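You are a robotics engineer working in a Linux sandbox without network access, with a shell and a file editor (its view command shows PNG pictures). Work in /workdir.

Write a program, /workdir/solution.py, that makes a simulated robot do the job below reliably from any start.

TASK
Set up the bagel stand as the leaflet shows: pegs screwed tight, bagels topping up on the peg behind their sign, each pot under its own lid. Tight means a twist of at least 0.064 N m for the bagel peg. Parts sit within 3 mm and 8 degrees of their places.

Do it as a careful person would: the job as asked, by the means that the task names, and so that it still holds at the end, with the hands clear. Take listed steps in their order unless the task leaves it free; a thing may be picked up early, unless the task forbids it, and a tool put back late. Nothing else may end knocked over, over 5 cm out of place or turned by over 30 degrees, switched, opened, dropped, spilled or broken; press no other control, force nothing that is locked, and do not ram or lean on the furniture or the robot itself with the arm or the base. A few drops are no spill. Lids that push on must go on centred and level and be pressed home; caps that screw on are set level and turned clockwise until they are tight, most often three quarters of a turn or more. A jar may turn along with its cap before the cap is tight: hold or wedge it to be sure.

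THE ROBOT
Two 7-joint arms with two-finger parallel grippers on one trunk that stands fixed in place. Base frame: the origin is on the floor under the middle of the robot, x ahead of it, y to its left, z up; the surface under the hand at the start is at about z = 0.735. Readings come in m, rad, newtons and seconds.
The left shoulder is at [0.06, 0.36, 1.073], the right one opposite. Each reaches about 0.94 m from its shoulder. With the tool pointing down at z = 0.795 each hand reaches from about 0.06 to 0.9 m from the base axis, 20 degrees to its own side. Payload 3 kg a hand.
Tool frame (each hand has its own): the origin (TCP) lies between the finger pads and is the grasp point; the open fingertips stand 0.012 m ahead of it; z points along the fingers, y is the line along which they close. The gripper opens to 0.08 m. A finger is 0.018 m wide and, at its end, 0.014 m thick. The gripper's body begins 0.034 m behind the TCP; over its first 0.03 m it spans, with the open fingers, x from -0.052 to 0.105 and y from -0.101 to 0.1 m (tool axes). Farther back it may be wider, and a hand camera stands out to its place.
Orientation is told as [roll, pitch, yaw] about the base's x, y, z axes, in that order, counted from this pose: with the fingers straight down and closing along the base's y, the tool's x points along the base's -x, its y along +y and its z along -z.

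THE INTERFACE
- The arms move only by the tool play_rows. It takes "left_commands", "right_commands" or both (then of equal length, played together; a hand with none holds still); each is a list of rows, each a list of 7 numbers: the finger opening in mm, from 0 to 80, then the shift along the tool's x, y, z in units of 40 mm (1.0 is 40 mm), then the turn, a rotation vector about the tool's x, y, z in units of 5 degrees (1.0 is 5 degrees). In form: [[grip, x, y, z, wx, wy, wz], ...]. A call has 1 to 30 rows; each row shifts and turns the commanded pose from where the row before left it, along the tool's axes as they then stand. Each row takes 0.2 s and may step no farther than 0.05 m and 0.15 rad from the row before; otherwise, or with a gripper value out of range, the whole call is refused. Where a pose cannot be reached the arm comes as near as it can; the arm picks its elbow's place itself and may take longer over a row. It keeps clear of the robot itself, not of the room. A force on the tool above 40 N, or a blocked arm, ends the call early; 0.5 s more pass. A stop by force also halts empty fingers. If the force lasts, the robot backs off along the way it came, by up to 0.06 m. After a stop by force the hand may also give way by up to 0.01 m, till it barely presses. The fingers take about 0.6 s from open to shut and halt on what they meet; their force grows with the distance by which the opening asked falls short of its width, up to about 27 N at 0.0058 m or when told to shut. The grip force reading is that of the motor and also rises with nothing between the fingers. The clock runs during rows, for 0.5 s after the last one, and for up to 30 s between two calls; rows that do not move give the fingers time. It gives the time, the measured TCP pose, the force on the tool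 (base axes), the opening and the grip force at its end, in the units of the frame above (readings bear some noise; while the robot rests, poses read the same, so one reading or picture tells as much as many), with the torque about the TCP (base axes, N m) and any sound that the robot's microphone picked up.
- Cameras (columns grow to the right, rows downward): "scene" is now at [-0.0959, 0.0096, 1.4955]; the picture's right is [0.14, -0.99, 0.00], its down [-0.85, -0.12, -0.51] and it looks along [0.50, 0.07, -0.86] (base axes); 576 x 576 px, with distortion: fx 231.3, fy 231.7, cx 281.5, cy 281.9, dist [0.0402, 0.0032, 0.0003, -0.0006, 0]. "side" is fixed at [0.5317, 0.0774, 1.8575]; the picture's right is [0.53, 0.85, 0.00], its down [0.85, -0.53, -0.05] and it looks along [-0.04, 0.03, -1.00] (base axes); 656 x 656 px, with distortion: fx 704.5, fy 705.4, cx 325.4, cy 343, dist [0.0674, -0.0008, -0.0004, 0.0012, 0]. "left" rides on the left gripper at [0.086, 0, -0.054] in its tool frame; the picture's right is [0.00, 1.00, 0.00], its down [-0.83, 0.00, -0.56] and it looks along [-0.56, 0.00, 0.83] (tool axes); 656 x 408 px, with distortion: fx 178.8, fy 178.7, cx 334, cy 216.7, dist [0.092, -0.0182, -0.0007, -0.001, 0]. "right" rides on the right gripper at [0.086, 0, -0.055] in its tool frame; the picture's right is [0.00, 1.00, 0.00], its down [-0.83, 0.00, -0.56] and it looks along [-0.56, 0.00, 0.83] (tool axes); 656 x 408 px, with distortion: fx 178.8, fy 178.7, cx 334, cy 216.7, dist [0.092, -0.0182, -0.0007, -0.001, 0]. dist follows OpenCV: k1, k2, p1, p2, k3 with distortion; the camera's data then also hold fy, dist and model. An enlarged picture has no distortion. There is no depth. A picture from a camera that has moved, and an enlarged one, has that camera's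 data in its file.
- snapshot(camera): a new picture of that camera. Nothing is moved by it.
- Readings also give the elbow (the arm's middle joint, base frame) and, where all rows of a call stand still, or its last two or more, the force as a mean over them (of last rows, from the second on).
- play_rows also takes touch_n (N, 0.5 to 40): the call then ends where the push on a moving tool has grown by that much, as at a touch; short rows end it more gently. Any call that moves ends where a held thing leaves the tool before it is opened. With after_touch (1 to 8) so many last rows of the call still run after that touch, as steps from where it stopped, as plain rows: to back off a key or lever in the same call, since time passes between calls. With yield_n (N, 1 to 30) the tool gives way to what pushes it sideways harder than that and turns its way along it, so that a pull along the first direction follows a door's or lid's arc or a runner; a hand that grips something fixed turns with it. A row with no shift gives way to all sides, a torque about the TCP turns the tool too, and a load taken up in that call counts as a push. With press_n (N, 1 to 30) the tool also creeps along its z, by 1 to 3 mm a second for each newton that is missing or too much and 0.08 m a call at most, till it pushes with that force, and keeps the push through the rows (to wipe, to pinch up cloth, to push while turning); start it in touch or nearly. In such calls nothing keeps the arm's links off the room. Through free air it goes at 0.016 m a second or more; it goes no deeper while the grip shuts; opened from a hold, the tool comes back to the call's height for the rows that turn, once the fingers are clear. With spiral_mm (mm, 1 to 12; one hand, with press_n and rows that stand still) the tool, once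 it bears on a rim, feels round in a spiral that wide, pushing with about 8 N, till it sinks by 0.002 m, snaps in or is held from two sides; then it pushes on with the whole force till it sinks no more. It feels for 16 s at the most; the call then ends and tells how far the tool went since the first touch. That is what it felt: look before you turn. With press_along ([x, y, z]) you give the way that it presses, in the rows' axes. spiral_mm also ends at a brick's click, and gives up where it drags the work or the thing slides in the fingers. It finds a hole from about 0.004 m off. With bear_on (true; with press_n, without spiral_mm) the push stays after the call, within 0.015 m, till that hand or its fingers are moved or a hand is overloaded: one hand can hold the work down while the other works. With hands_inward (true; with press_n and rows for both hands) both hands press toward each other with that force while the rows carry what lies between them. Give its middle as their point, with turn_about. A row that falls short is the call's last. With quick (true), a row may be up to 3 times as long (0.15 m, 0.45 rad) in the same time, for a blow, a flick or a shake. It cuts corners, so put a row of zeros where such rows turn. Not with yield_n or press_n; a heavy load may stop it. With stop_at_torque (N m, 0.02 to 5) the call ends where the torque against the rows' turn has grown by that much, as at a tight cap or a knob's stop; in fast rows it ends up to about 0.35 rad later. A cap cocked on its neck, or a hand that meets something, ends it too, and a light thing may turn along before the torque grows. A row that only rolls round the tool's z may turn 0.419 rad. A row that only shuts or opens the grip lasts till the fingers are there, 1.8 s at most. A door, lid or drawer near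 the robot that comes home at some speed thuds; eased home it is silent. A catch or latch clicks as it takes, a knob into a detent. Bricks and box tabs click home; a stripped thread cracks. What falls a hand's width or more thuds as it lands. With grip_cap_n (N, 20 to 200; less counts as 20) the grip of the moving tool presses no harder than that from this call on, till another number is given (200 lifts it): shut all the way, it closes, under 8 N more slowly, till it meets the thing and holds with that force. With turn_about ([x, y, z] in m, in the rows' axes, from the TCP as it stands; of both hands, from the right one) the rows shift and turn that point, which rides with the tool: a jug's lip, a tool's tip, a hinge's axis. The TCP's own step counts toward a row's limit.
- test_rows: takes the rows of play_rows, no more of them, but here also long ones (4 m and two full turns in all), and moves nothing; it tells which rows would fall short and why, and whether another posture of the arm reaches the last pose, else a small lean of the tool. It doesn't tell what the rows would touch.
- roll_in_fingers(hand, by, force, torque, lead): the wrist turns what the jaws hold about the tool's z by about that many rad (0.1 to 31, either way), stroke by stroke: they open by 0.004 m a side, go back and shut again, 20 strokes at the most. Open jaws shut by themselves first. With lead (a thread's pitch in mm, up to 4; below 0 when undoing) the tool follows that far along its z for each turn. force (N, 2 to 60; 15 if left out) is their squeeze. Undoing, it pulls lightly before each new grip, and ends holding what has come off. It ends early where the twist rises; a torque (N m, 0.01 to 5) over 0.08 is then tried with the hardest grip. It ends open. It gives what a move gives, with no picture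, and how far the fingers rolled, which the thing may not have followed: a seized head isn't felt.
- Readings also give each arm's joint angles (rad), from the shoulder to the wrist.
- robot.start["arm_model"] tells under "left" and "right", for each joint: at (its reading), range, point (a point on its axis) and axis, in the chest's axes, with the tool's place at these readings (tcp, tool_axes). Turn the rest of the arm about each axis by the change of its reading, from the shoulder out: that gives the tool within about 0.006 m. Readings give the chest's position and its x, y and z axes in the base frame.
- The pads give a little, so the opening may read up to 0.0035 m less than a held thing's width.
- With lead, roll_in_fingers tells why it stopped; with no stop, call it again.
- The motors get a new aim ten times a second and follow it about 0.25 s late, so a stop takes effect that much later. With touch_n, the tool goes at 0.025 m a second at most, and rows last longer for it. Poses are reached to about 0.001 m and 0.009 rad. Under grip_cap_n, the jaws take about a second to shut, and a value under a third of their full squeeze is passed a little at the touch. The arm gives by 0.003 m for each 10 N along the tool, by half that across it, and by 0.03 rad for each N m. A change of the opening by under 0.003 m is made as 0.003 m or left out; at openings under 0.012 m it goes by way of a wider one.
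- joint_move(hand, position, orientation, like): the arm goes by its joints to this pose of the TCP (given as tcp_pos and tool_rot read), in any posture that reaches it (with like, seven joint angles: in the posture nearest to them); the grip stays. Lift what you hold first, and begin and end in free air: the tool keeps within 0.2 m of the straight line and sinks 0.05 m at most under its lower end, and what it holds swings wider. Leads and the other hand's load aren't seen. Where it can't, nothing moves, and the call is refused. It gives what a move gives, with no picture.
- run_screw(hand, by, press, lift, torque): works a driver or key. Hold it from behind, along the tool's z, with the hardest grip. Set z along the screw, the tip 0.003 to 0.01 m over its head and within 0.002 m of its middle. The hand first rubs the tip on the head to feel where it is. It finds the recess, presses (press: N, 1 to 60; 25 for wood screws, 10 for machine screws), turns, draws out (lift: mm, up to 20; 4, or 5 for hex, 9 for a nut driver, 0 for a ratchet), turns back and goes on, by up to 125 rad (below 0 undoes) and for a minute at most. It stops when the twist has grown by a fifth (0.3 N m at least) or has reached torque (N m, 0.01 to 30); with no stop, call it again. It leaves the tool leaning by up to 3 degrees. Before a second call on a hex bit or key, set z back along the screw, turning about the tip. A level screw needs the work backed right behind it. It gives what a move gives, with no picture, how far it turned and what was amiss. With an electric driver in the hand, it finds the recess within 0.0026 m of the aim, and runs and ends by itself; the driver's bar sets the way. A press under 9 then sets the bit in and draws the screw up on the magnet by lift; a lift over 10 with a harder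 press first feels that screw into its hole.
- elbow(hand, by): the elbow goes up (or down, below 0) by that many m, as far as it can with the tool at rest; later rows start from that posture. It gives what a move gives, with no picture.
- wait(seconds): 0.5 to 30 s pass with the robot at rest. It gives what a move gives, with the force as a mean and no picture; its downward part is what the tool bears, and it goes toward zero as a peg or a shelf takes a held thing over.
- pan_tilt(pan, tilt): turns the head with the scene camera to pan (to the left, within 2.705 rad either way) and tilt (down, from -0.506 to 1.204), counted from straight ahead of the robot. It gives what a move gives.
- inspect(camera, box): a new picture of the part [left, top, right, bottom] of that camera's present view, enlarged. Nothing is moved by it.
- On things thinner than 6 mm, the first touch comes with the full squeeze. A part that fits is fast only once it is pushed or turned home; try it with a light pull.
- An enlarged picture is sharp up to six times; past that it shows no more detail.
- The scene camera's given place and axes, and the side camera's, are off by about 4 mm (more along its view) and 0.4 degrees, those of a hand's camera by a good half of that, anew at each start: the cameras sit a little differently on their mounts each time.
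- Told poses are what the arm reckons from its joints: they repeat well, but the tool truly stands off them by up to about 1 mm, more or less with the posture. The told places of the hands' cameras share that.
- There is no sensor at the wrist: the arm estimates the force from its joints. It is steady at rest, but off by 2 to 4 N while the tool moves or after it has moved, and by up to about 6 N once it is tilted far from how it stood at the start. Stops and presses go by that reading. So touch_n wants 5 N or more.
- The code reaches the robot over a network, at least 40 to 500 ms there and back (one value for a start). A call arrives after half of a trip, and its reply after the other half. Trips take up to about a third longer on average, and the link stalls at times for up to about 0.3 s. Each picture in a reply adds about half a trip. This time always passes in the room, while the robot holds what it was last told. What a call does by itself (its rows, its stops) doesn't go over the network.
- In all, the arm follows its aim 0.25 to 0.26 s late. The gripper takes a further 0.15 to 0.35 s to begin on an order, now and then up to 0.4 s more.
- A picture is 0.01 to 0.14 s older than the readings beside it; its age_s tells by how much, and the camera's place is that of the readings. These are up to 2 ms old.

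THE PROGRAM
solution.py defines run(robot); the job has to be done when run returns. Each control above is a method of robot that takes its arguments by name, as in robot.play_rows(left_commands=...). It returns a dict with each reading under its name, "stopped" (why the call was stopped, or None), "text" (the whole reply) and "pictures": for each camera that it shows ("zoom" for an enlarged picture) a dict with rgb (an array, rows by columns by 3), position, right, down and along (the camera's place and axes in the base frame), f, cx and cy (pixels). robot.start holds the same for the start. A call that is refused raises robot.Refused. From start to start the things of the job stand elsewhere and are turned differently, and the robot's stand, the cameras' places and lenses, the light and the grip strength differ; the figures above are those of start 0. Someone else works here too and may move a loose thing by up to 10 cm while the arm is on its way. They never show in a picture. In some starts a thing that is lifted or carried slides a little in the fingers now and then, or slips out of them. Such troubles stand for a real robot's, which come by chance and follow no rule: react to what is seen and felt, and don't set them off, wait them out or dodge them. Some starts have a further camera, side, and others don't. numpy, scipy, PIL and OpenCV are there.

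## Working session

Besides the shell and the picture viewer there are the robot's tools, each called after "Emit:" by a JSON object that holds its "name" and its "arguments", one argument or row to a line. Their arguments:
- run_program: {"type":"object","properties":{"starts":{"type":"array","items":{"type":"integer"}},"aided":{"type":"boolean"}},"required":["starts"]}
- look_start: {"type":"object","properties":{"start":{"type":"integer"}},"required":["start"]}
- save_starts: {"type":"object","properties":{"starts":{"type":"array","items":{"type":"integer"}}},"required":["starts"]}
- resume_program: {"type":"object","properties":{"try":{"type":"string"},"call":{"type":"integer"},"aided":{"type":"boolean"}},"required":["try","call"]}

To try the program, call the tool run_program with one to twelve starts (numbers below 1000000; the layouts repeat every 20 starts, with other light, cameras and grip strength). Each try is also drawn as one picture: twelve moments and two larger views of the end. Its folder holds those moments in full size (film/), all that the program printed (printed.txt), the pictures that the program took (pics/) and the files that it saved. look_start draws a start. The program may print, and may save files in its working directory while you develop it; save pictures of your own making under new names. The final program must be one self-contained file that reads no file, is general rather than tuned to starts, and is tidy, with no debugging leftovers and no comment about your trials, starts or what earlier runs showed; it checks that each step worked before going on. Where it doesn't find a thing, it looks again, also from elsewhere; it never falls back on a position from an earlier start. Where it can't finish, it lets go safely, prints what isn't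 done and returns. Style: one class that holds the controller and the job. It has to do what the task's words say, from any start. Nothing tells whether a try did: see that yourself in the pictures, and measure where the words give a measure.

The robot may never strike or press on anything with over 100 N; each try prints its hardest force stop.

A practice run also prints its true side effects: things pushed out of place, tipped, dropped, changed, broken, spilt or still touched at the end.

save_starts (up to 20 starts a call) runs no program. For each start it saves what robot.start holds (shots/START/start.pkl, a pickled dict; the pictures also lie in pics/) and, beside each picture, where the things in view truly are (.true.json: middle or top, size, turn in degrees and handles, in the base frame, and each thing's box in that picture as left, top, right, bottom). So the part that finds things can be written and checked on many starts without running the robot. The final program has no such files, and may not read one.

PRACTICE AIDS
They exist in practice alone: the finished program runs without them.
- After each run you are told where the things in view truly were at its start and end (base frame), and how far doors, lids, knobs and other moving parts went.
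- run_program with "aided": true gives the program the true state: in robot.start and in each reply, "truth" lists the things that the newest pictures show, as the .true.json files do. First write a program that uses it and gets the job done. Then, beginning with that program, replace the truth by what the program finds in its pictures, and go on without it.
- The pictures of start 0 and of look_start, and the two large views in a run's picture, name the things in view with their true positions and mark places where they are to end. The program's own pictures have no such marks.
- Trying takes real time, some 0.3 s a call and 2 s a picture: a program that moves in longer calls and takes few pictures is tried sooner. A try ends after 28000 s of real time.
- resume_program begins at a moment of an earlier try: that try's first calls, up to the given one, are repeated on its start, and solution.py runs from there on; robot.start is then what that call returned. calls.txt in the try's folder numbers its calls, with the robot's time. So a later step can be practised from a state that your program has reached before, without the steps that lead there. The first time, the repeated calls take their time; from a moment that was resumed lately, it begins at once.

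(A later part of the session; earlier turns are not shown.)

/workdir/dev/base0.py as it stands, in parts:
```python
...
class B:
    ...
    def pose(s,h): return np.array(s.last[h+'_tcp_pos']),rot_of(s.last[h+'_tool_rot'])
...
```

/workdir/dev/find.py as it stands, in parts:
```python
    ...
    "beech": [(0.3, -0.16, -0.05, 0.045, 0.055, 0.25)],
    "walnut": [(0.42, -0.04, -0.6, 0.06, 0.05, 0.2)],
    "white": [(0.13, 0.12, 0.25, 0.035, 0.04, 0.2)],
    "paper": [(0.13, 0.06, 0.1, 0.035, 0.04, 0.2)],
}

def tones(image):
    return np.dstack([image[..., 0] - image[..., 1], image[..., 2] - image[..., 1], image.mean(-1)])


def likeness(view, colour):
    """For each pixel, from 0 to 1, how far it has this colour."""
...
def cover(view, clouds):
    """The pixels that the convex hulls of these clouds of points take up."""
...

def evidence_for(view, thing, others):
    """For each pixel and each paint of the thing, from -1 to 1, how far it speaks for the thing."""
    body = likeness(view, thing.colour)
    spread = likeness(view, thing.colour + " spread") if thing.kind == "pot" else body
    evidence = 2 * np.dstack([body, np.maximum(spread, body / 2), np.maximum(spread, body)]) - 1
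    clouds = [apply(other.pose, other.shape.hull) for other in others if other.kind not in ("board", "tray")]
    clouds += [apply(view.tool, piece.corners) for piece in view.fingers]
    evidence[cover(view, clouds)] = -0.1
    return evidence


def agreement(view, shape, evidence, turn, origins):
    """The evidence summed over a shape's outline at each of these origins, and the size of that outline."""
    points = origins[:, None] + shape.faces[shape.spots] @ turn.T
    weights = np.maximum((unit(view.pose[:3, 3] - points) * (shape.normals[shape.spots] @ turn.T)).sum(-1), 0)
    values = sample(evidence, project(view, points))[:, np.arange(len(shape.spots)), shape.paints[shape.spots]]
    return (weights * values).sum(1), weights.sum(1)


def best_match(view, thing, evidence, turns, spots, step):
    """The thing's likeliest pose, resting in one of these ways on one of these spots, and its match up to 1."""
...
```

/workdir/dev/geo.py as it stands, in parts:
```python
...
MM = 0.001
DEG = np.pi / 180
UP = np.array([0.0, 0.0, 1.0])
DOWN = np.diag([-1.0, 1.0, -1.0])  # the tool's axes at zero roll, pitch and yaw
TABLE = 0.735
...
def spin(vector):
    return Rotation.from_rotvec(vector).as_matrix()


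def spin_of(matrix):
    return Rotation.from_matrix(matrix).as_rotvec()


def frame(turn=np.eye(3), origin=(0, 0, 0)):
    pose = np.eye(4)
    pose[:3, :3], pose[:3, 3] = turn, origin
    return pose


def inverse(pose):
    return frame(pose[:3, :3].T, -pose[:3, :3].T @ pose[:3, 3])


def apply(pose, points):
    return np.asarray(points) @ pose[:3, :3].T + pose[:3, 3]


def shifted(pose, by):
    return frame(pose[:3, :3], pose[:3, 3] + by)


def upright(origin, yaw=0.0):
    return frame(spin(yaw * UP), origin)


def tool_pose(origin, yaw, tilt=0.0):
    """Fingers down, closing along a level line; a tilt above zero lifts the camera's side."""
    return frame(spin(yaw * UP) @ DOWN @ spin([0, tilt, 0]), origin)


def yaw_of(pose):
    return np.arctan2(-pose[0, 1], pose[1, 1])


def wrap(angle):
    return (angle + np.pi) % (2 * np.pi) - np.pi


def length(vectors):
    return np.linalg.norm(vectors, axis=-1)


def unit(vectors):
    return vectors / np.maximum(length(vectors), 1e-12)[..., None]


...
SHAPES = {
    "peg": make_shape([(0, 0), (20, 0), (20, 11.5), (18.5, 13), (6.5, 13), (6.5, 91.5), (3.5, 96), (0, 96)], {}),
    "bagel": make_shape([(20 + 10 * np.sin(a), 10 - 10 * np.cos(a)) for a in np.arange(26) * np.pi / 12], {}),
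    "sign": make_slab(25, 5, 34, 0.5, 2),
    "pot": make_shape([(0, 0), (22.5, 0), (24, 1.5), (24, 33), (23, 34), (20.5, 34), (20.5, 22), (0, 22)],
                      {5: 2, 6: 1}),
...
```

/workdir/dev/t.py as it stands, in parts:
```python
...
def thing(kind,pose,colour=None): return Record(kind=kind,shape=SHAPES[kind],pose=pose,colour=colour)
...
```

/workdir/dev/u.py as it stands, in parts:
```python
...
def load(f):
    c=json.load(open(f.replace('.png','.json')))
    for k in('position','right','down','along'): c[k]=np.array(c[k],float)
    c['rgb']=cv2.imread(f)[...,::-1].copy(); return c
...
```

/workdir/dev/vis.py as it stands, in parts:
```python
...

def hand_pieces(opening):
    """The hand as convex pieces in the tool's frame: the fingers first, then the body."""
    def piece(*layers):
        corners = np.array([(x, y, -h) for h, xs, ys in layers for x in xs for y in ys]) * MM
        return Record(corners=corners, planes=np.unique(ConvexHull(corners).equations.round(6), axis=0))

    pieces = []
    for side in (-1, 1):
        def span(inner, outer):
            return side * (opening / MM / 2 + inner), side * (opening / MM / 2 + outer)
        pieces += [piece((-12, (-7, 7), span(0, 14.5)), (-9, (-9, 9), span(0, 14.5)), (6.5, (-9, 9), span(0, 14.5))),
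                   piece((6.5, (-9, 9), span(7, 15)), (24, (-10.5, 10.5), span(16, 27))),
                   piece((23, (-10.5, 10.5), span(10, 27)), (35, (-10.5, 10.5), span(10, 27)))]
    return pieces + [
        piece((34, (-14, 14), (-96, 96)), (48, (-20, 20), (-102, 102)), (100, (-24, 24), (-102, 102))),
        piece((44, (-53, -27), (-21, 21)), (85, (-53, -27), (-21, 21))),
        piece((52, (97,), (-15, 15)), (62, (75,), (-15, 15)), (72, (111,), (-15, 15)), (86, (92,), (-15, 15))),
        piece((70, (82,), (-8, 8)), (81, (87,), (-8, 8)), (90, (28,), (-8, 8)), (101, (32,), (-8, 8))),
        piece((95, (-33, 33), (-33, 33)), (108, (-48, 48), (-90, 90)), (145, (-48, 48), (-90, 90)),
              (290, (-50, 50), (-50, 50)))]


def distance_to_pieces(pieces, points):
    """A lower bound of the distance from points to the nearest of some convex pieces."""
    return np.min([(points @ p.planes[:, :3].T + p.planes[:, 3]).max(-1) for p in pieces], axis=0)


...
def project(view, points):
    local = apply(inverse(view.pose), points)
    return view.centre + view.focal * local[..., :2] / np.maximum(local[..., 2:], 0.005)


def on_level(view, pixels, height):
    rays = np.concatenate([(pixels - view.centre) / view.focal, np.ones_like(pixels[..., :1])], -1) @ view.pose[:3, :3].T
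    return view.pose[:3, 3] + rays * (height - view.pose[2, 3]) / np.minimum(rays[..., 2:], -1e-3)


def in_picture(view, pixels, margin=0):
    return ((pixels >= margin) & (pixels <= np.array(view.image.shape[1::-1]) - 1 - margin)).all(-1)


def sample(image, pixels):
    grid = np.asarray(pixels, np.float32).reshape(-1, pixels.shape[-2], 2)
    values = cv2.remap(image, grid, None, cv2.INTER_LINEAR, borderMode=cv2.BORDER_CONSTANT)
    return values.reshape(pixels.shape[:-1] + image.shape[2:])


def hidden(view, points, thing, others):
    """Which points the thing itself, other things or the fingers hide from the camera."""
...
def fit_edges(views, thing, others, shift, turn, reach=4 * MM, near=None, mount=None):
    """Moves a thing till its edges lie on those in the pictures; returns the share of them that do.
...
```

View /workdir/v/m1.png

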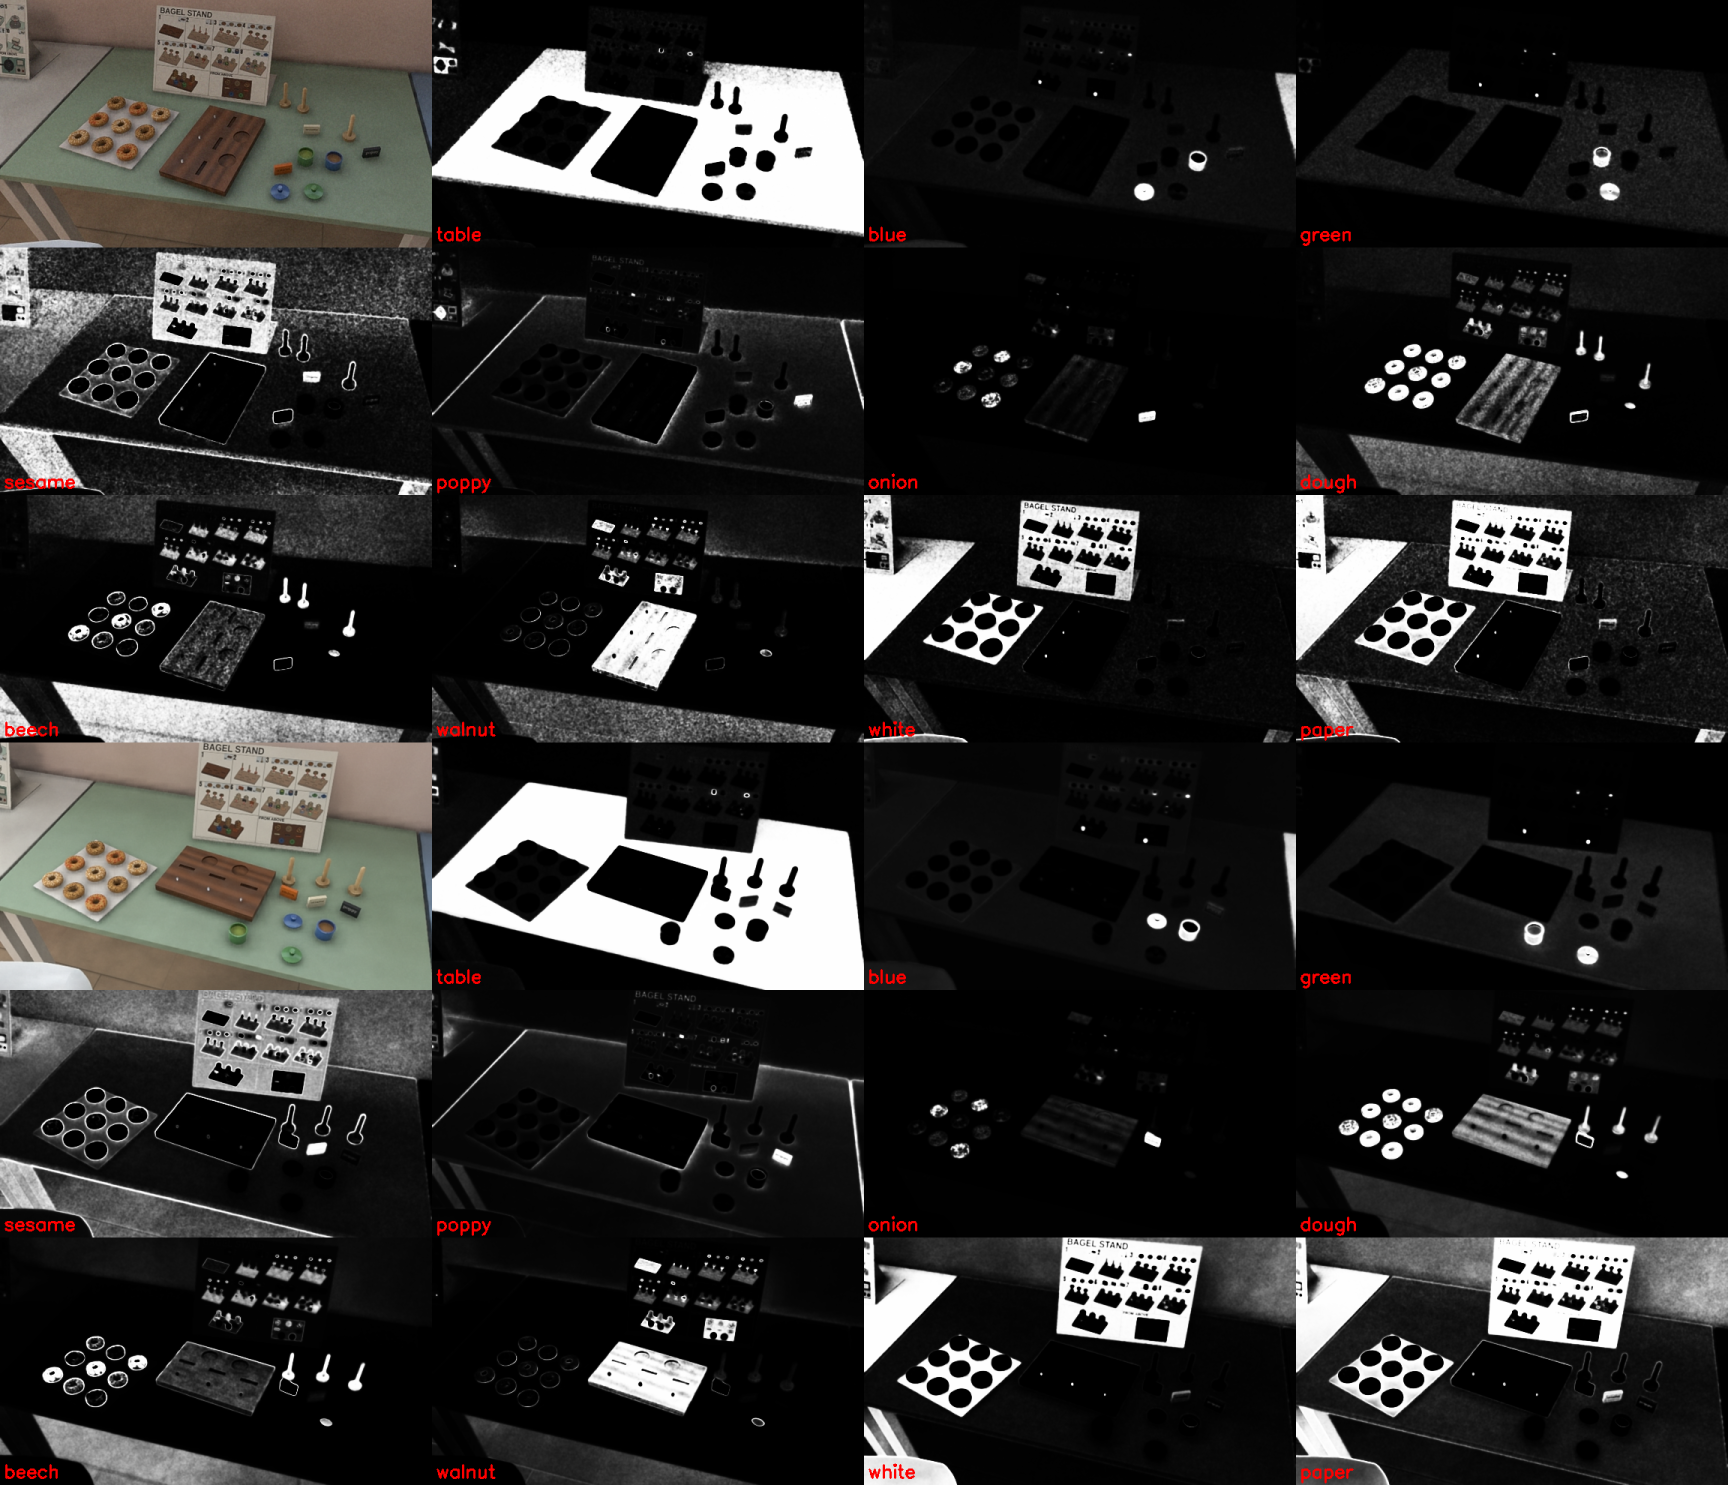

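```bash
cd /workdir && python - <<'E'
s=open('dev/find.py').read()
old=s[s.index("def evidence_for"):s.index("def agreement")]
new='''def evidence_for(view, thing, others):
    """For each pixel and each paint of the thing, from -1 to 1, how far it speaks for the thing."""
    body = likeness(view, thing.colour)
    spread = likeness(view, thing.colour + " spread") if thing.kind == "pot" else body
    evidence = 2 * np.dstack([body, np.maximum(spread, body / 2), np.maximum(spread, body)]) - 1
    if thing.kind in FIXTURES:
        evidence = np.maximum(evidence, -0.2 - 0.8 * likeness(view, "table")[..., None])
    clouds = [apply(other.pose, other.shape.hull) for other in others if other.kind not in ("board", "tray")]
    clouds += [apply(view.tool, piece.corners) for piece in view.fingers]
    evidence[cover(view, clouds)] = -0.1
    return evidence


'''
s=s.replace(old,new)
s=s.replace('''

def tones(image):''','''FIXTURES = ("leaflet", "board", "tray")


def tones(image):''')
s+='''

def match_of(view, thing, others):
    """How well the colours show the thing where it is thought to be (up to 1), and the share of it in sight."""
    evidence = evidence_for(view, thing, others)
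    in_sight = np.ones_like(evidence) * (evidence != np.float32(-0.1))
    (total, size), (seen, _) = (np.ravel(agreement(view, thing.shape, values, thing.pose[:3, :3], thing.pose[None, :3, 3]))
                                for values in (evidence * in_sight, in_sight))
    return total / max(seen, 1e-6), seen / size


def commonest_tone(views, points):
    """The tone that most of these points have."""
    found = []
    for view in views:
        pixels = project(view, points)
        found.append(sample(tones(view.image), pixels[None])[0][in_picture(view, pixels, 2)])
    found = np.vstack(found)
    found = found[::len(found) // 800 + 1]
    alike = length((found[:, None] - found) * [1, 1, 0.15]) < 0.04
    return np.median(found[alike[alike.sum(1).argmax()]], axis=0)


def topping_of(view, bagel, others):
    """The shares of a bagel's upper side that are pale, black and red, in the order of FLAVOURS."""
    around, across = np.meshgrid(np.arange(0, 360, 3) * DEG, np.arange(-45, 46, 7.5) * DEG)
    radius = 20 + 10 * np.sin(across)
    local = np.dstack([radius * np.cos(around), radius * np.sin(around), 10 + 10 * np.cos(across)]).reshape(-1, 3)
    points = apply(bagel.pose, local * MM)
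    points = points[in_picture(view, project(view, points), 2) & ~hidden(view, points, bagel, others)]
    if len(points) < 300:
        return None
    red, blue, light = sample(view.tones, project(view, points)[None])[0].T
    return np.array([np.mean(blue > -0.17), np.mean(light < np.percentile(light, 80) - 0.35), np.mean(red > 0.55)])
'''
open('dev/find.py','w').write(s)
E
cat > dev/arm.py <<'E'


# ---------------------------------------------------------------- the arms

SIDES = {"left": 1, "right": -1}
SHOULDERS = {hand: np.array([0.06, 0.36 * side, 1.073]) for hand, side in SIDES.items()}
REST = {"left": tool_pose([0.3, 0.68, 1.15], 0), "right": tool_pose([0.3, -0.58, 1.15], 0)}


def wrist_of(hand, tool):
    """The wrist joint's middle, from the shoulder."""
    axis = tool[:3, 2]
    flange = tool[:3, 3] - 0.207 * axis - SHOULDERS[hand]
    return flange - 0.088 * unit(flange - (flange @ axis) * axis)


def bearing(offset):
    return np.arctan2(offset[1], offset[0])


def twist_of(hand, tool):
    """How far the hand is turned from the middle of its last joint's range."""
    return wrap(yaw_of(tool) - bearing(wrist_of(hand, tool)) + SIDES[hand] * 45 * DEG)


def in_reach(hand, tool):
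    wrist = wrist_of(hand, tool)
    return length(wrist[:2]) > 0.19 and length(wrist) < 0.703 and abs(twist_of(hand, tool)) < 152 * DEG


def swing(hand, start, goal):
    """Poses from start to goal, a row apart, that go round the shoulder and keep the wrist in its range."""
    ends = [pose[:3, 3] - SHOULDERS[hand] for pose in (start, goal)]
    polar = np.array([(length(end[:2]), bearing(end), end[2]) for end in ends])
    turn = np.diff([twist_of(hand, pose) + bearing(wrist_of(hand, pose)) for pose in (start, goal)])[0]
    rest = spin_of(start[:3, :3].T @ spin(-turn * UP) @ goal[:3, :3])
    way = length((polar[1] - polar[0]) * [1, polar[:, 0].max(), 1])
    shares = np.linspace(0, 1, int(max(way / 0.04, np.hypot(turn, length(rest)) / 0.13)) + 2)
    return [frame(spin(share * turn * UP) @ start[:3, :3] @ spin(share * rest),
                  SHOULDERS[hand] + [radius * np.cos(angle), radius * np.sin(angle), height])
            for share, (radius, angle, height) in zip(shares, polar[0] + shares[:, None] * (polar[1] - polar[0]))]


def make_rows(start, poses, opening, pace=0.048):
    rows = []
    for goal in poses:
        turn, way = spin_of(start[:3, :3].T @ goal[:3, :3]), goal[:3, 3] - start[:3, 3]
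        count = int(max(length(way) / pace, length(turn) / 0.145)) + 1
        for index in range(count):
            shift = way @ start[:3, :3] @ spin(turn * index / count) / count
            rows.append(np.r_[opening / MM, shift / 0.04, turn / count / (5 * DEG)].tolist())
        start = goal
    return rows


def clearance(hand, tool, pieces, points, floor):
    """The least distance, up to 30 mm, of the hand and its wrist from these points and from the floor."""
    local = apply(inverse(tool), points)
    close = local[(np.abs(local[:, :2] - [0.025, 0]) < [0.115, 0.135]).all(1) & (local[:, 2] < 0.13)]
    body = apply(tool, np.vstack([piece.corners for piece in pieces[6:11]]))
    return min(distance_to_pieces(pieces, close).min(initial=0.03), body[:, 2].min() - floor,
               length(points - SHOULDERS[hand] - wrist_of(hand, tool)).min(initial=1) - 0.075)
E
python - <<'E'
s=open('/workdir/dev/vis.py').read()
old=s[s.index("def hand_pieces"):s.index("def distance_to_pieces")]
new='''def convex(corners):
    return Record(corners=corners, planes=np.unique(ConvexHull(corners).equations.round(6), axis=0))


def hand_pieces(opening):
    """The hand as convex pieces in the tool's frame: six of the fingers, then five of the body."""
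    def piece(*layers):
        return convex(np.array([(x, y, -h) for h, xs, ys in layers for x in xs for y in ys]) * MM)

'''+old[old.index("    pieces = []"):]
s=s.replace(old,new)
open('/workdir/dev/vis.py','w').write(s)
E
```

```text
(no output)
```

```bash
cd /workdir && cat > dev/job.py <<'E'


# ---------------------------------------------------------------- the job

FLAVOURS = ("sesame", "poppy", "onion")
POT_COLOURS = ("blue", "green")
SLOT_DEPTH, WELL_DEPTH = 10 * MM, 6 * MM

# The ways to hold each kind of thing: the hand's turn against it (degrees), its width there and the
# height of the fingertips over its foot (mm).
GRIPS = {"peg": [(0, 13, 71)], "bagel": [(0, 60, 4)], "sign": [(90, 50, 20), (90, 50, 25), (0, 10, 20)],
         "pot": [(0, 48, 17)], "lid": [(0, 15, 13)]}
TILTS = (0, -12, 12, -22, 22)
BAGEL_GRIP = 56 * MM  # holds a bagel with about 4 N
PEG_TORQUE = 0.12
ROOMY = 12 * MM


def new_thing(kind, colour, pose=None):
    return Record(kind=kind, shape=SHAPES[kind], colour=colour, pose=pose, flavour=None, rough=True, placed=False)


def middle_of(thing):
    return apply(thing.pose, thing.shape.height / 2 * UP)


def top_of(thing):
    return apply(thing.pose, thing.shape.hull)[:, 2].max()


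def resting_turns(kind):
    if kind == "leaflet":
        return [spin(yaw * DEG * UP) @ spin([58.5 * DEG, 0, 0]) for yaw in range(-130, -49, 8)]
    span = {"board": 180, "sign": 180, "tray": 90}.get(kind, 1)
    return [spin(yaw * DEG * UP) for yaw in range(0, span, 15)]


def grasps_of(kind, tilt):
    """The tool's poses in a thing's own frame, with the thing's width between the fingers."""
    rise = 12 * np.cos(tilt) + 7 * abs(np.sin(tilt))
    return [(tool_pose((tips + rise) * MM * UP, turn * DEG, tilt), width * MM) for turn, width, tips in GRIPS[kind]]


class BagelStand:
    """The controller of both arms and the cameras, and the job that they do."""

    def __init__(self, robot):
        self.robot, self.state = robot, robot.start
        self.opening = {hand: 80 * MM for hand in SIDES}
        self.cameras = {}
        for name in ("scene", *SIDES):
            picture = robot.start["pictures"][name]
            mount = inverse(self.tool(name)) @ self.camera_pose(picture)
            self.cameras[name] = Record(lens=picture, told=mount, mount=mount, table=None)
        self.leaflet, self.board, self.tray = (new_thing(kind, kind) for kind in FIXTURES)
        self.parts = ([new_thing("bagel", "dough") for _ in range(9)]
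                      + [new_thing(kind, colour) for kind in ("pot", "lid") for colour in POT_COLOURS]
                      + [new_thing("peg", "beech") for _ in range(3)]
                      + [new_thing("sign", flavour) for flavour in FLAVOURS])
        self.table = self.bare = self.load = None

    # ------------------------------------------------------------ moving

    def call(self, control, **arguments):
        reply = getattr(self.robot, control)(**arguments)
        if "left_tcp_pos" in reply:
            self.state = reply
            if self.load:
                self.load.thing.pose = self.tool(self.load.hand) @ inverse(self.load.grasp)
        return reply

    def tool(self, hand):
        if hand not in SIDES:
            return np.eye(4)
        return frame(Rotation.from_euler("xyz", self.state[hand + "_tool_rot"]).as_matrix() @ DOWN,
                     self.state[hand + "_tcp_pos"])

    def move(self, hand, poses, pace=0.048, **options):
        """Takes the hand through the poses; returns why it was stopped, if it was."""
        while True:
            rows = make_rows(self.tool(hand), poses[:24], self.opening[hand], pace)
            for first in range(0, len(rows), 30):
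                stopped = self.call("play_rows", **{hand + "_commands": rows[first:first + 30]}, **options)["stopped"]
                if stopped:
                    return stopped
            poses = poses[24:]
            if not poses:
                return None

    def move_freely(self, hand, poses):
        stopped = self.move(hand, poses)
        if stopped:
            raise RuntimeError(f"the {hand} hand was stopped: {stopped}")
        if length(self.tool(hand)[:3, 3] - poses[-1][:3, 3]) > 10 * MM:
            raise RuntimeError(f"the {hand} hand fell short")

    def settle(self, hand, pose):
        for _ in range(3):
            self.move_freely(hand, [pose])
            if length(self.tool(hand)[:2, 3] - pose[:2, 3]) < 0.3 * MM:
                return

    def set_fingers(self, hand, opening):
        self.opening[hand] = min(opening, 80 * MM)
        self.call("play_rows", **{hand + "_commands": [[self.opening[hand] / MM, 0, 0, 0, 0, 0, 0]]})

    def travel(self, hand, goal):
        """Takes the hand and its load to the goal, no higher than it takes to pass well over everything."""
        pieces, points = hand_pieces(self.opening[hand]), self.obstacles()
        if self.load and self.load.hand == hand:
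            hull = self.load.thing.shape.hull
            box = np.array(np.meshgrid(*zip(hull.min(0), hull.max(0)))).reshape(3, -1).T
            pieces.append(convex(apply(inverse(self.load.grasp), box)))
        path = swing(hand, self.tool(hand), goal)
        ends = [clearance(hand, pose, pieces, points, TABLE) for pose in (path[0], goal)]
        margins = np.full(len(path), 20 * MM)
        for index, pose in enumerate(path):
            for end, gap in zip((path[0], goal), ends):
                margins[index] = min(margins[index], gap - MM + length(pose[:3, 3] - end[:3, 3]) / 5)
        heights = []
        for pose, margin in zip(path, margins):
            while pose[2, 3] < 1.1 and clearance(hand, pose, pieces, points, TABLE) < margin:
                pose = shifted(pose, 10 * MM * UP)
            heights.append(pose[2, 3])
        needed = np.pad(np.where(heights > np.array([pose[2, 3] for pose in path]), heights, 0), 1)
        heights = np.max([heights, needed[:-2], needed[2:]], axis=0)
        heights = np.minimum(np.maximum.accumulate(heights), np.maximum.accumulate(heights[::-1])[::-1])
        raised = [shifted(pose, (height - pose[2, 3]) * UP) for pose, height in zip(path, heights)]
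        self.move_freely(hand, [pose for pose in raised[:1] if pose[2, 3] > path[0][2, 3]] + raised[1:]
                         + [goal] * int(raised[-1][2, 3] > goal[2, 3] + MM))

    def rest(self, hand):
        if length(self.tool(hand)[:3, 3] - REST[hand][:3, 3]) > 0.02:
            self.travel(hand, REST[hand])

    def make_way_for(self, hand):
        self.rest("left" if hand == "right" else "right")

    def reaches(self, hand, tool):
        """Asks the arm itself whether it can get to this pose."""
        path = swing(hand, self.tool(hand), shifted(tool, 0.08 * UP))
        rows = make_rows(self.tool(hand), path[1::3] + [path[-1], tool], self.opening[hand], 1.0, 1.0)
        return "every row is in reach" in self.call("test_rows", **{hand + "_commands": rows})["text"]

    # ------------------------------------------------------------ seeing

    @staticmethod
    def camera_pose(picture):
        axes = np.array([picture["right"], picture["down"], picture["along"]]).T
        return frame(Rotation.from_matrix(axes).as_matrix(), picture["position"])

    def look(self, name, point, radius):
        """An enlarged picture of what lies within the radius of a point."""
        camera = self.cameras[name]
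        size = np.array(camera.lens["rgb"].shape[1::-1])
        local = apply(inverse(self.tool(name) @ camera.mount), point)
        half = np.clip(camera.lens["f"] * radius / length(local) / size[0], 1 / 12, 1 / 2) * size
        middle = camera.lens["f"] * local[:2] / max(local[2], 0.01) + [camera.lens["cx"], camera.lens["cy"]]
        middle = np.clip(middle, half, size - half)
        picture = self.call("inspect", camera=name,
                            box=np.r_[middle - half, middle + half].astype(int).tolist())["pictures"]["zoom"]
        tool = self.camera_pose(picture) @ inverse(camera.told)
        view = Record(image=np.log(cv2.GaussianBlur(picture["rgb"].astype(np.float32), (0, 0), 0.8) + 12),
                      pose=tool @ camera.mount, tool=tool, focal=picture["f"],
                      centre=np.array([picture["cx"], picture["cy"]]), maps={},
                      fingers=hand_pieces(self.state[name + "_gripper_width"])[:7] if name in SIDES else [])
        if camera.table is not None:
            view.tones = tones(view.image) - camera.table
        return view

    def learn_table_tone(self, name, views, points):
        self.cameras[name].table = commonest_tone(views, points)
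        for view in views:
            view.tones = tones(view.image) - self.cameras[name].table

    def things(self, *but):
        return [thing for thing in (self.leaflet, self.board, self.tray, *self.parts)
                if thing.pose is not None and not any(thing is other for other in but)]

    def around(self, thing):
        return [other for other in self.things(thing, self.tray)
                if other.kind in FIXTURES or length(middle_of(other) - middle_of(thing)) < 0.25]

    def support(self, points):
        """The height of the table, the tray or the board under these points."""
        heights = np.full(points.shape[:-1], TABLE)
        for base in (self.tray, self.board):
            if base.pose is not None:
                over = (np.abs(apply(inverse(base.pose), points)) < base.shape.hull.max(0))[..., :2].all(-1)
                heights[over] = TABLE + base.shape.height
        return heights

    def spots(self, step, centre=None, radius=None):
        """A grid of points on the table: all over it, or round a centre."""
        low, high = (self.table.corners.min(0), self.table.corners.max(0)) if centre is None else (
            centre - radius, centre + radius)
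        grid = np.dstack(np.meshgrid(*np.array([np.arange(low[i], high[i], step) for i in (0, 1)], object), TABLE)
                         ).reshape(-1, 3).astype(float)
        return grid[distance_to_pieces([self.table], grid) < 0]

    def locate(self, views, thing, radius=None):
        """Finds a thing by its colour and edges: within the radius of where it was, or anywhere on the table."""
        step = 20 * MM if thing.kind in FIXTURES else 6 * MM
        spots = self.spots(step) if radius is None else self.spots(step, middle_of(thing), radius)
        if thing.kind not in FIXTURES:
            spots[:, 2] = self.support(spots)
        found = []
        for view in views:
            seen = spots[in_picture(view, project(view, spots))]
            if len(seen):
                evidence = evidence_for(view, thing, self.things(thing))
                found.append((view, *best_match(view, thing, evidence, resting_turns(thing.kind), seen, step)))
        view, pose, match = max(found, key=lambda entry: entry[2], default=(None, None, 0))
        if match < (0.25 if thing.kind in FIXTURES else 0.4):
            return False
        trials = []
        for turn in (0, np.pi) if thing.kind == "board" else (0,):
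            trial = new_thing(thing.kind, thing.colour, pose @ upright((0, 0, 0), turn))
            others = [other for other in self.around(trial) if other is not thing]
            share = fit_edges([view], trial, others, [8 * MM, 8 * MM, 0.3 * MM], [0, 0, 5 * DEG], step)
            trials.append((share, trial.pose))
        share, pose = max(trials, key=lambda entry: entry[0])
        if share < 0.45:
            return False
        thing.pose, thing.rough = pose, not view.fingers
        return True

    def survey(self):
        """Finds the table and all that is on it with the head's camera."""
        for hand in SIDES:
            self.move_freely(hand, [shifted(self.tool(hand), (REST[hand][2, 3] - self.tool(hand)[2, 3]) * UP)])
            self.rest(hand)
        wide = self.look("scene", np.array([0.6, 0.17, TABLE]), 0.75)
        ahead = np.dstack(np.meshgrid(np.linspace(0.45, 0.9, 25), np.linspace(-0.4, 0.8, 50), TABLE)).reshape(-1, 3)
        self.learn_table_tone("scene", [wide], ahead)
        green = cv2.morphologyEx((likeness(wide, "table") > 0.5).astype(np.uint8), cv2.MORPH_OPEN, np.ones((3, 3)))
        outline = max(cv2.findContours(green, cv2.RETR_EXTERNAL, cv2.CHAIN_APPROX_SIMPLE)[0], key=cv2.contourArea)
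        corners = on_level(wide, cv2.approxPolyDP(cv2.convexHull(outline), 2, True)[:, 0].astype(float), TABLE)
        self.table = convex(np.vstack([corners - UP, corners + UP]))
        spots = self.spots(15 * MM)
        self.bare = spots[sample(cv2.erode(green, np.ones((7, 7))), project(wide, spots)[None])[0] > 0]
        for fixture in (self.leaflet, self.board, self.tray):
            self.locate([wide], fixture)
        views = [self.look("scene", np.array([0.58, y, TABLE]), 0.38) for y in (-0.13, 0.2, 0.52)]
        for part in self.parts:
            self.locate(views, part)
        return wide, views

    def vantage(self, hand, point, height, twist):
        """A free pose in reach from which the hand's camera sees the point, with the wrist turned so."""
        inward = unit((SHOULDERS[hand] - point) * [1, 1, 0])
        yaw = bearing(-inward) + twist - SIDES[hand] * 45 * DEG
        ahead = 0.675 * (height + 0.054) - 0.086
        tool = tool_pose(point + height * UP - ahead * np.array([np.cos(yaw), np.sin(yaw), 0]), yaw)
        pieces, points = hand_pieces(80 * MM), self.obstacles()
        for _ in range(25):
            if in_reach(hand, tool) and clearance(hand, tool, pieces, points, TABLE) > 25 * MM:
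                break
            tool = shifted(tool, 0.02 * inward * np.sign(length(wrist_of(hand, tool)) - 0.3))
        return tool

    def calibrate(self, hand):
        """Looks at the board from three sides, which tells its pose and how the camera sits on the hand."""
        self.make_way_for(hand)
        views = []
        for turn, height in ((45, 0.17), (-10, 0.13), (100, 0.13))[::1]:
            self.travel(hand, self.vantage(hand, middle_of(self.board), height, SIDES[hand] * turn * DEG))
            views.append(self.look(hand, middle_of(self.board), 0.26))
        self.learn_table_tone(hand, views, self.bare)
        share = 0
        for reach in (8 * MM, 2 * MM):
            share = fit_edges(views, self.board, self.around(self.board), [8 * MM, 8 * MM, 0.3 * MM],
                              [0, 0, 2 * DEG], reach, mount=[3 * MM] * 3 + [0.4 * DEG] * 3)
        self.cameras[hand].mount = inverse(views[0].tool) @ views[0].pose
        return share, views

    def obstacles(self, *but):
        held = [self.load.thing] if self.load else []
        points = np.vstack([np.zeros((0, 3))] + [apply(thing.pose, thing.shape.cloud)
                                                 for thing in self.things(self.tray, *held, *but)])
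        return points[points[:, 2] > TABLE + 5 * MM]
E
python - <<'E'
s=open('/workdir/dev/arm.py').read()
s=s.replace("def make_rows(start, poses, opening, pace=0.048):","def make_rows(start, poses, opening, pace=0.048, turn_pace=0.145):").replace("length(turn) / 0.145","length(turn) / turn_pace")
open('/workdir/dev/arm.py','w').write(s)
s=open('/workdir/dev/find.py').read()
s=s.replace('''    "walnut": [(0.42, -0.04, -0.6, 0.06, 0.05, 0.2)],
    "white": [(0.13, 0.12, 0.25, 0.035, 0.04, 0.2)],
    "paper": [(0.13, 0.06, 0.1, 0.035, 0.04, 0.2)],''','''    "board": [(0.42, -0.04, -0.6, 0.06, 0.05, 0.2)],
    "tray": [(0.13, 0.12, 0.25, 0.035, 0.04, 0.2), (0.42, -0.3, -0.15, 0.1, 0.07, 0.25)],
    "leaflet": [(0.13, 0.06, 0.1, 0.035, 0.04, 0.2)],''')
open('/workdir/dev/find.py','w').write(s)
s=open('/workdir/dev/job.py').read()
old=s[s.index("        grid = np.dstack(np.meshgrid(*np"):s.index("        return grid[")]
s=s.replace(old,"        grid = table_grid(np.arange(low[0], high[0], step), np.arange(low[1], high[1], step))\n")
s=s.replace("np.dstack(np.meshgrid(np.linspace(0.45, 0.9, 25), np.linspace(-0.4, 0.8, 50), TABLE)).reshape(-1, 3)","table_grid(np.linspace(0.45, 0.9, 25), np.linspace(-0.4, 0.8, 50))")
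s=s.replace('''def resting_turns''','''def table_grid(xs, ys):
    return np.dstack(np.meshgrid(xs, ys, TABLE)).reshape(-1, 3)


def resting_turns''')
open('/workdir/dev/job.py','w').write(s)
E
cat > dev/dbg.py <<'E'


import pickle as _pk, time as _tm
class Debug(BagelStand):
    n = 0
    def __init__(self, robot):
        self.f = open("log.txt", "w"); self.looks = {}
        super().__init__(robot)
    def log(self, *a):
        print(self.n, "t=%.0f" % self.state.get("time", 0), *[np.round(x, 4) if isinstance(x, (np.ndarray, float)) else x for x in a], file=self.f, flush=True)
    def call(self, control, **k):
        self.n += 1
        r = super().call(control, **k)
        if r.get("stopped") or r.get("sound"): self.log(control, "STOPPED", r.get("stopped"), r.get("sound"))
        self.reply = r
        return r
    def look(self, name, point, radius):
        v = super().look(name, point, radius)
        self.looks[self.n] = dict(name=name, pose=v.pose, tool=v.tool, width=self.state.get(name + "_gripper_width"), table=self.cameras[name].table,
            things=[(t.kind, t.colour, t.flavour, t.placed, None if t.pose is None else t.pose.copy()) for t in (self.leaflet, self.board, self.tray, *self.parts)], truth=self.reply.get("truth"))
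        self.dump()
        return v
    def dump(self):
        _pk.dump(dict(looks=self.looks, table=None if self.table is None else self.table.corners, bare=self.bare, mounts={k: c.mount for k, c in self.cameras.items()}, tones={k: c.table for k, c in self.cameras.items()},
            things=[(t.kind, t.colour, t.flavour, t.placed, t.pose) for t in (self.leaflet, self.board, self.tray, *self.parts)], truth=self.robot.start.get("truth")), open("looks.pkl", "wb"))
E
cat > dev/x1.py <<'E'
def run(robot):
    j = Debug(robot)
    j.survey(); j.log("survey", [t.kind + t.colour for t in (j.leaflet, j.board, j.tray, *j.parts) if t.pose is None], list(j.reply))
    for h in ("right", "left"):
        share, views = j.calibrate(h)
        d = inverse(j.cameras[h].told) @ j.cameras[h].mount
        j.log("calib", h, share, d[:3, 3] * 1000, spin_of(d[:3, :3]) / DEG, j.board.pose[:3, 3], yaw_of(j.board.pose) / DEG)
        p = middle_of(j.tray) if h == "left" else np.mean([middle_of(t) for t in j.parts[9:] if t.pose is not None], 0)
        j.travel(h, j.vantage(h, p, 0.14, SIDES[h] * 45 * DEG))
        j.look(h, p, 0.25)
    j.dump()
E
cat > b.sh <<'E'
#!/bin/bash
# b.sh extra...  -> solution.py
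cd /workdir; cat dev/geo.py dev/vis.py dev/find.py dev/arm.py dev/job.py "$@" > solution.py; python -c "import ast;ast.parse(open('/workdir/solution.py').read())"
E
chmod +x b.sh; ./b.sh dev/dbg.py dev/x1.py
cat > dev/fake.py <<'E'
# offline robot: replays scene pictures of an earlier run by cropping; moves kinematically
exec(open('/workdir/solution.py').read())
import pickle, json, time
class Fake:
    def __init__(s,n):
        s.start=pickle.load(open(f'/workdir/shots/{n%20}/start.pkl','rb')); s.st={k:v for k,v in s.start.items() if k!='pictures'}; s.n=n
    def play_rows(s,**k):
        for h in SIDES:
            rows=k.get(h+'_commands')
            if not rows: continue
            assert len(rows)<=30
            R=Rotation.from_euler('xyz',s.st[h+'_tool_rot']).as_matrix()@DOWN; p=np.array(s.st[h+'_tcp_pos'])
            for r in rows:
                assert length(r[1:4])*0.04<=0.05 and length(r[4:])*5*DEG<=0.15
                p=p+R@r[1:4]*0.04; R=R@spin(np.array(r[4:])*5*DEG)
            s.st={**s.st,h+'_tcp_pos':p,h+'_tool_rot':Rotation.from_matrix(R@DOWN).as_euler('xyz'),'time':s.st['time']+0.2*len(rows)+0.5}
        return s.st
    def inspect(s,camera,box):
        f=f'/workdir/runs/006_start{s.n}/pics/002_zoom'
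        c=json.load(open(f+'.json')); c['rgb']=cv2.imread(f+'.png')[...,::-1]
        return {'pictures':{'zoom':c}}
    def test_rows(s,**k): return {'text':'every row is in reach'}
E
cat > dev/t2.py <<'E'
import os; os.chdir('/tmp')
exec(open('/workdir/dev/fake.py').read())
T={}; exec(open('/workdir/dev/t.py').read(),T)
ims=[]
for n in (20,21,22,23,24,25,26,28,29,30,31,32):
    j=Debug(Fake(n)); t=time.time(); wide,views=j.survey()
    print(n,round(time.time()-t,1),[t.kind+t.colour for t in (j.leaflet,j.board,j.tray,*j.parts) if t.pose is None], j.board.pose[:2,3].round(3), round(yaw_of(j.board.pose)/DEG-90))
    wide.rgb=j.reply['pictures']['zoom']['rgb'].copy(); ims.append(T['draw'](wide,j.things())[60:420])
    for h in SIDES:
        for tw in (45,-10,100): j.travel(h,j.vantage(h,middle_of(j.board),0.13,SIDES[h]*tw*DEG))
T['save']('/workdir/v/m1.png',T['tile'](ims,3))
E
python dev/t2.py
```

```text
20 6.3 ['potblue'] [0.481 0.136] -258
21 6.2 ['potblue'] [0.617 0.215] -168
22 5.3 ['potblue'] [0.528 0.155] 6
23 5.9 ['potblue'] [0.631 0.274] -102
24 5.7 ['potblue'] [0.58  0.107] -188
25 6.1 ['potblue'] [0.567 0.223] -109
26 6.6 ['potblue'] [0.634 0.257] -182
28 5.4 ['potblue', 'signpoppy'] [0.424 0.136] -198
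29 5.4 ['bageldough', 'potblue', 'pegbeech', 'signpoppy'] [0.451 0.248] 79
30 5.8 ['potblue'] [0.674 0.144] 83
31 5.9 ['potblue'] [0.711 0.246] -9
32 5.9 ['potblue'] [0.57  0.233] -267
```

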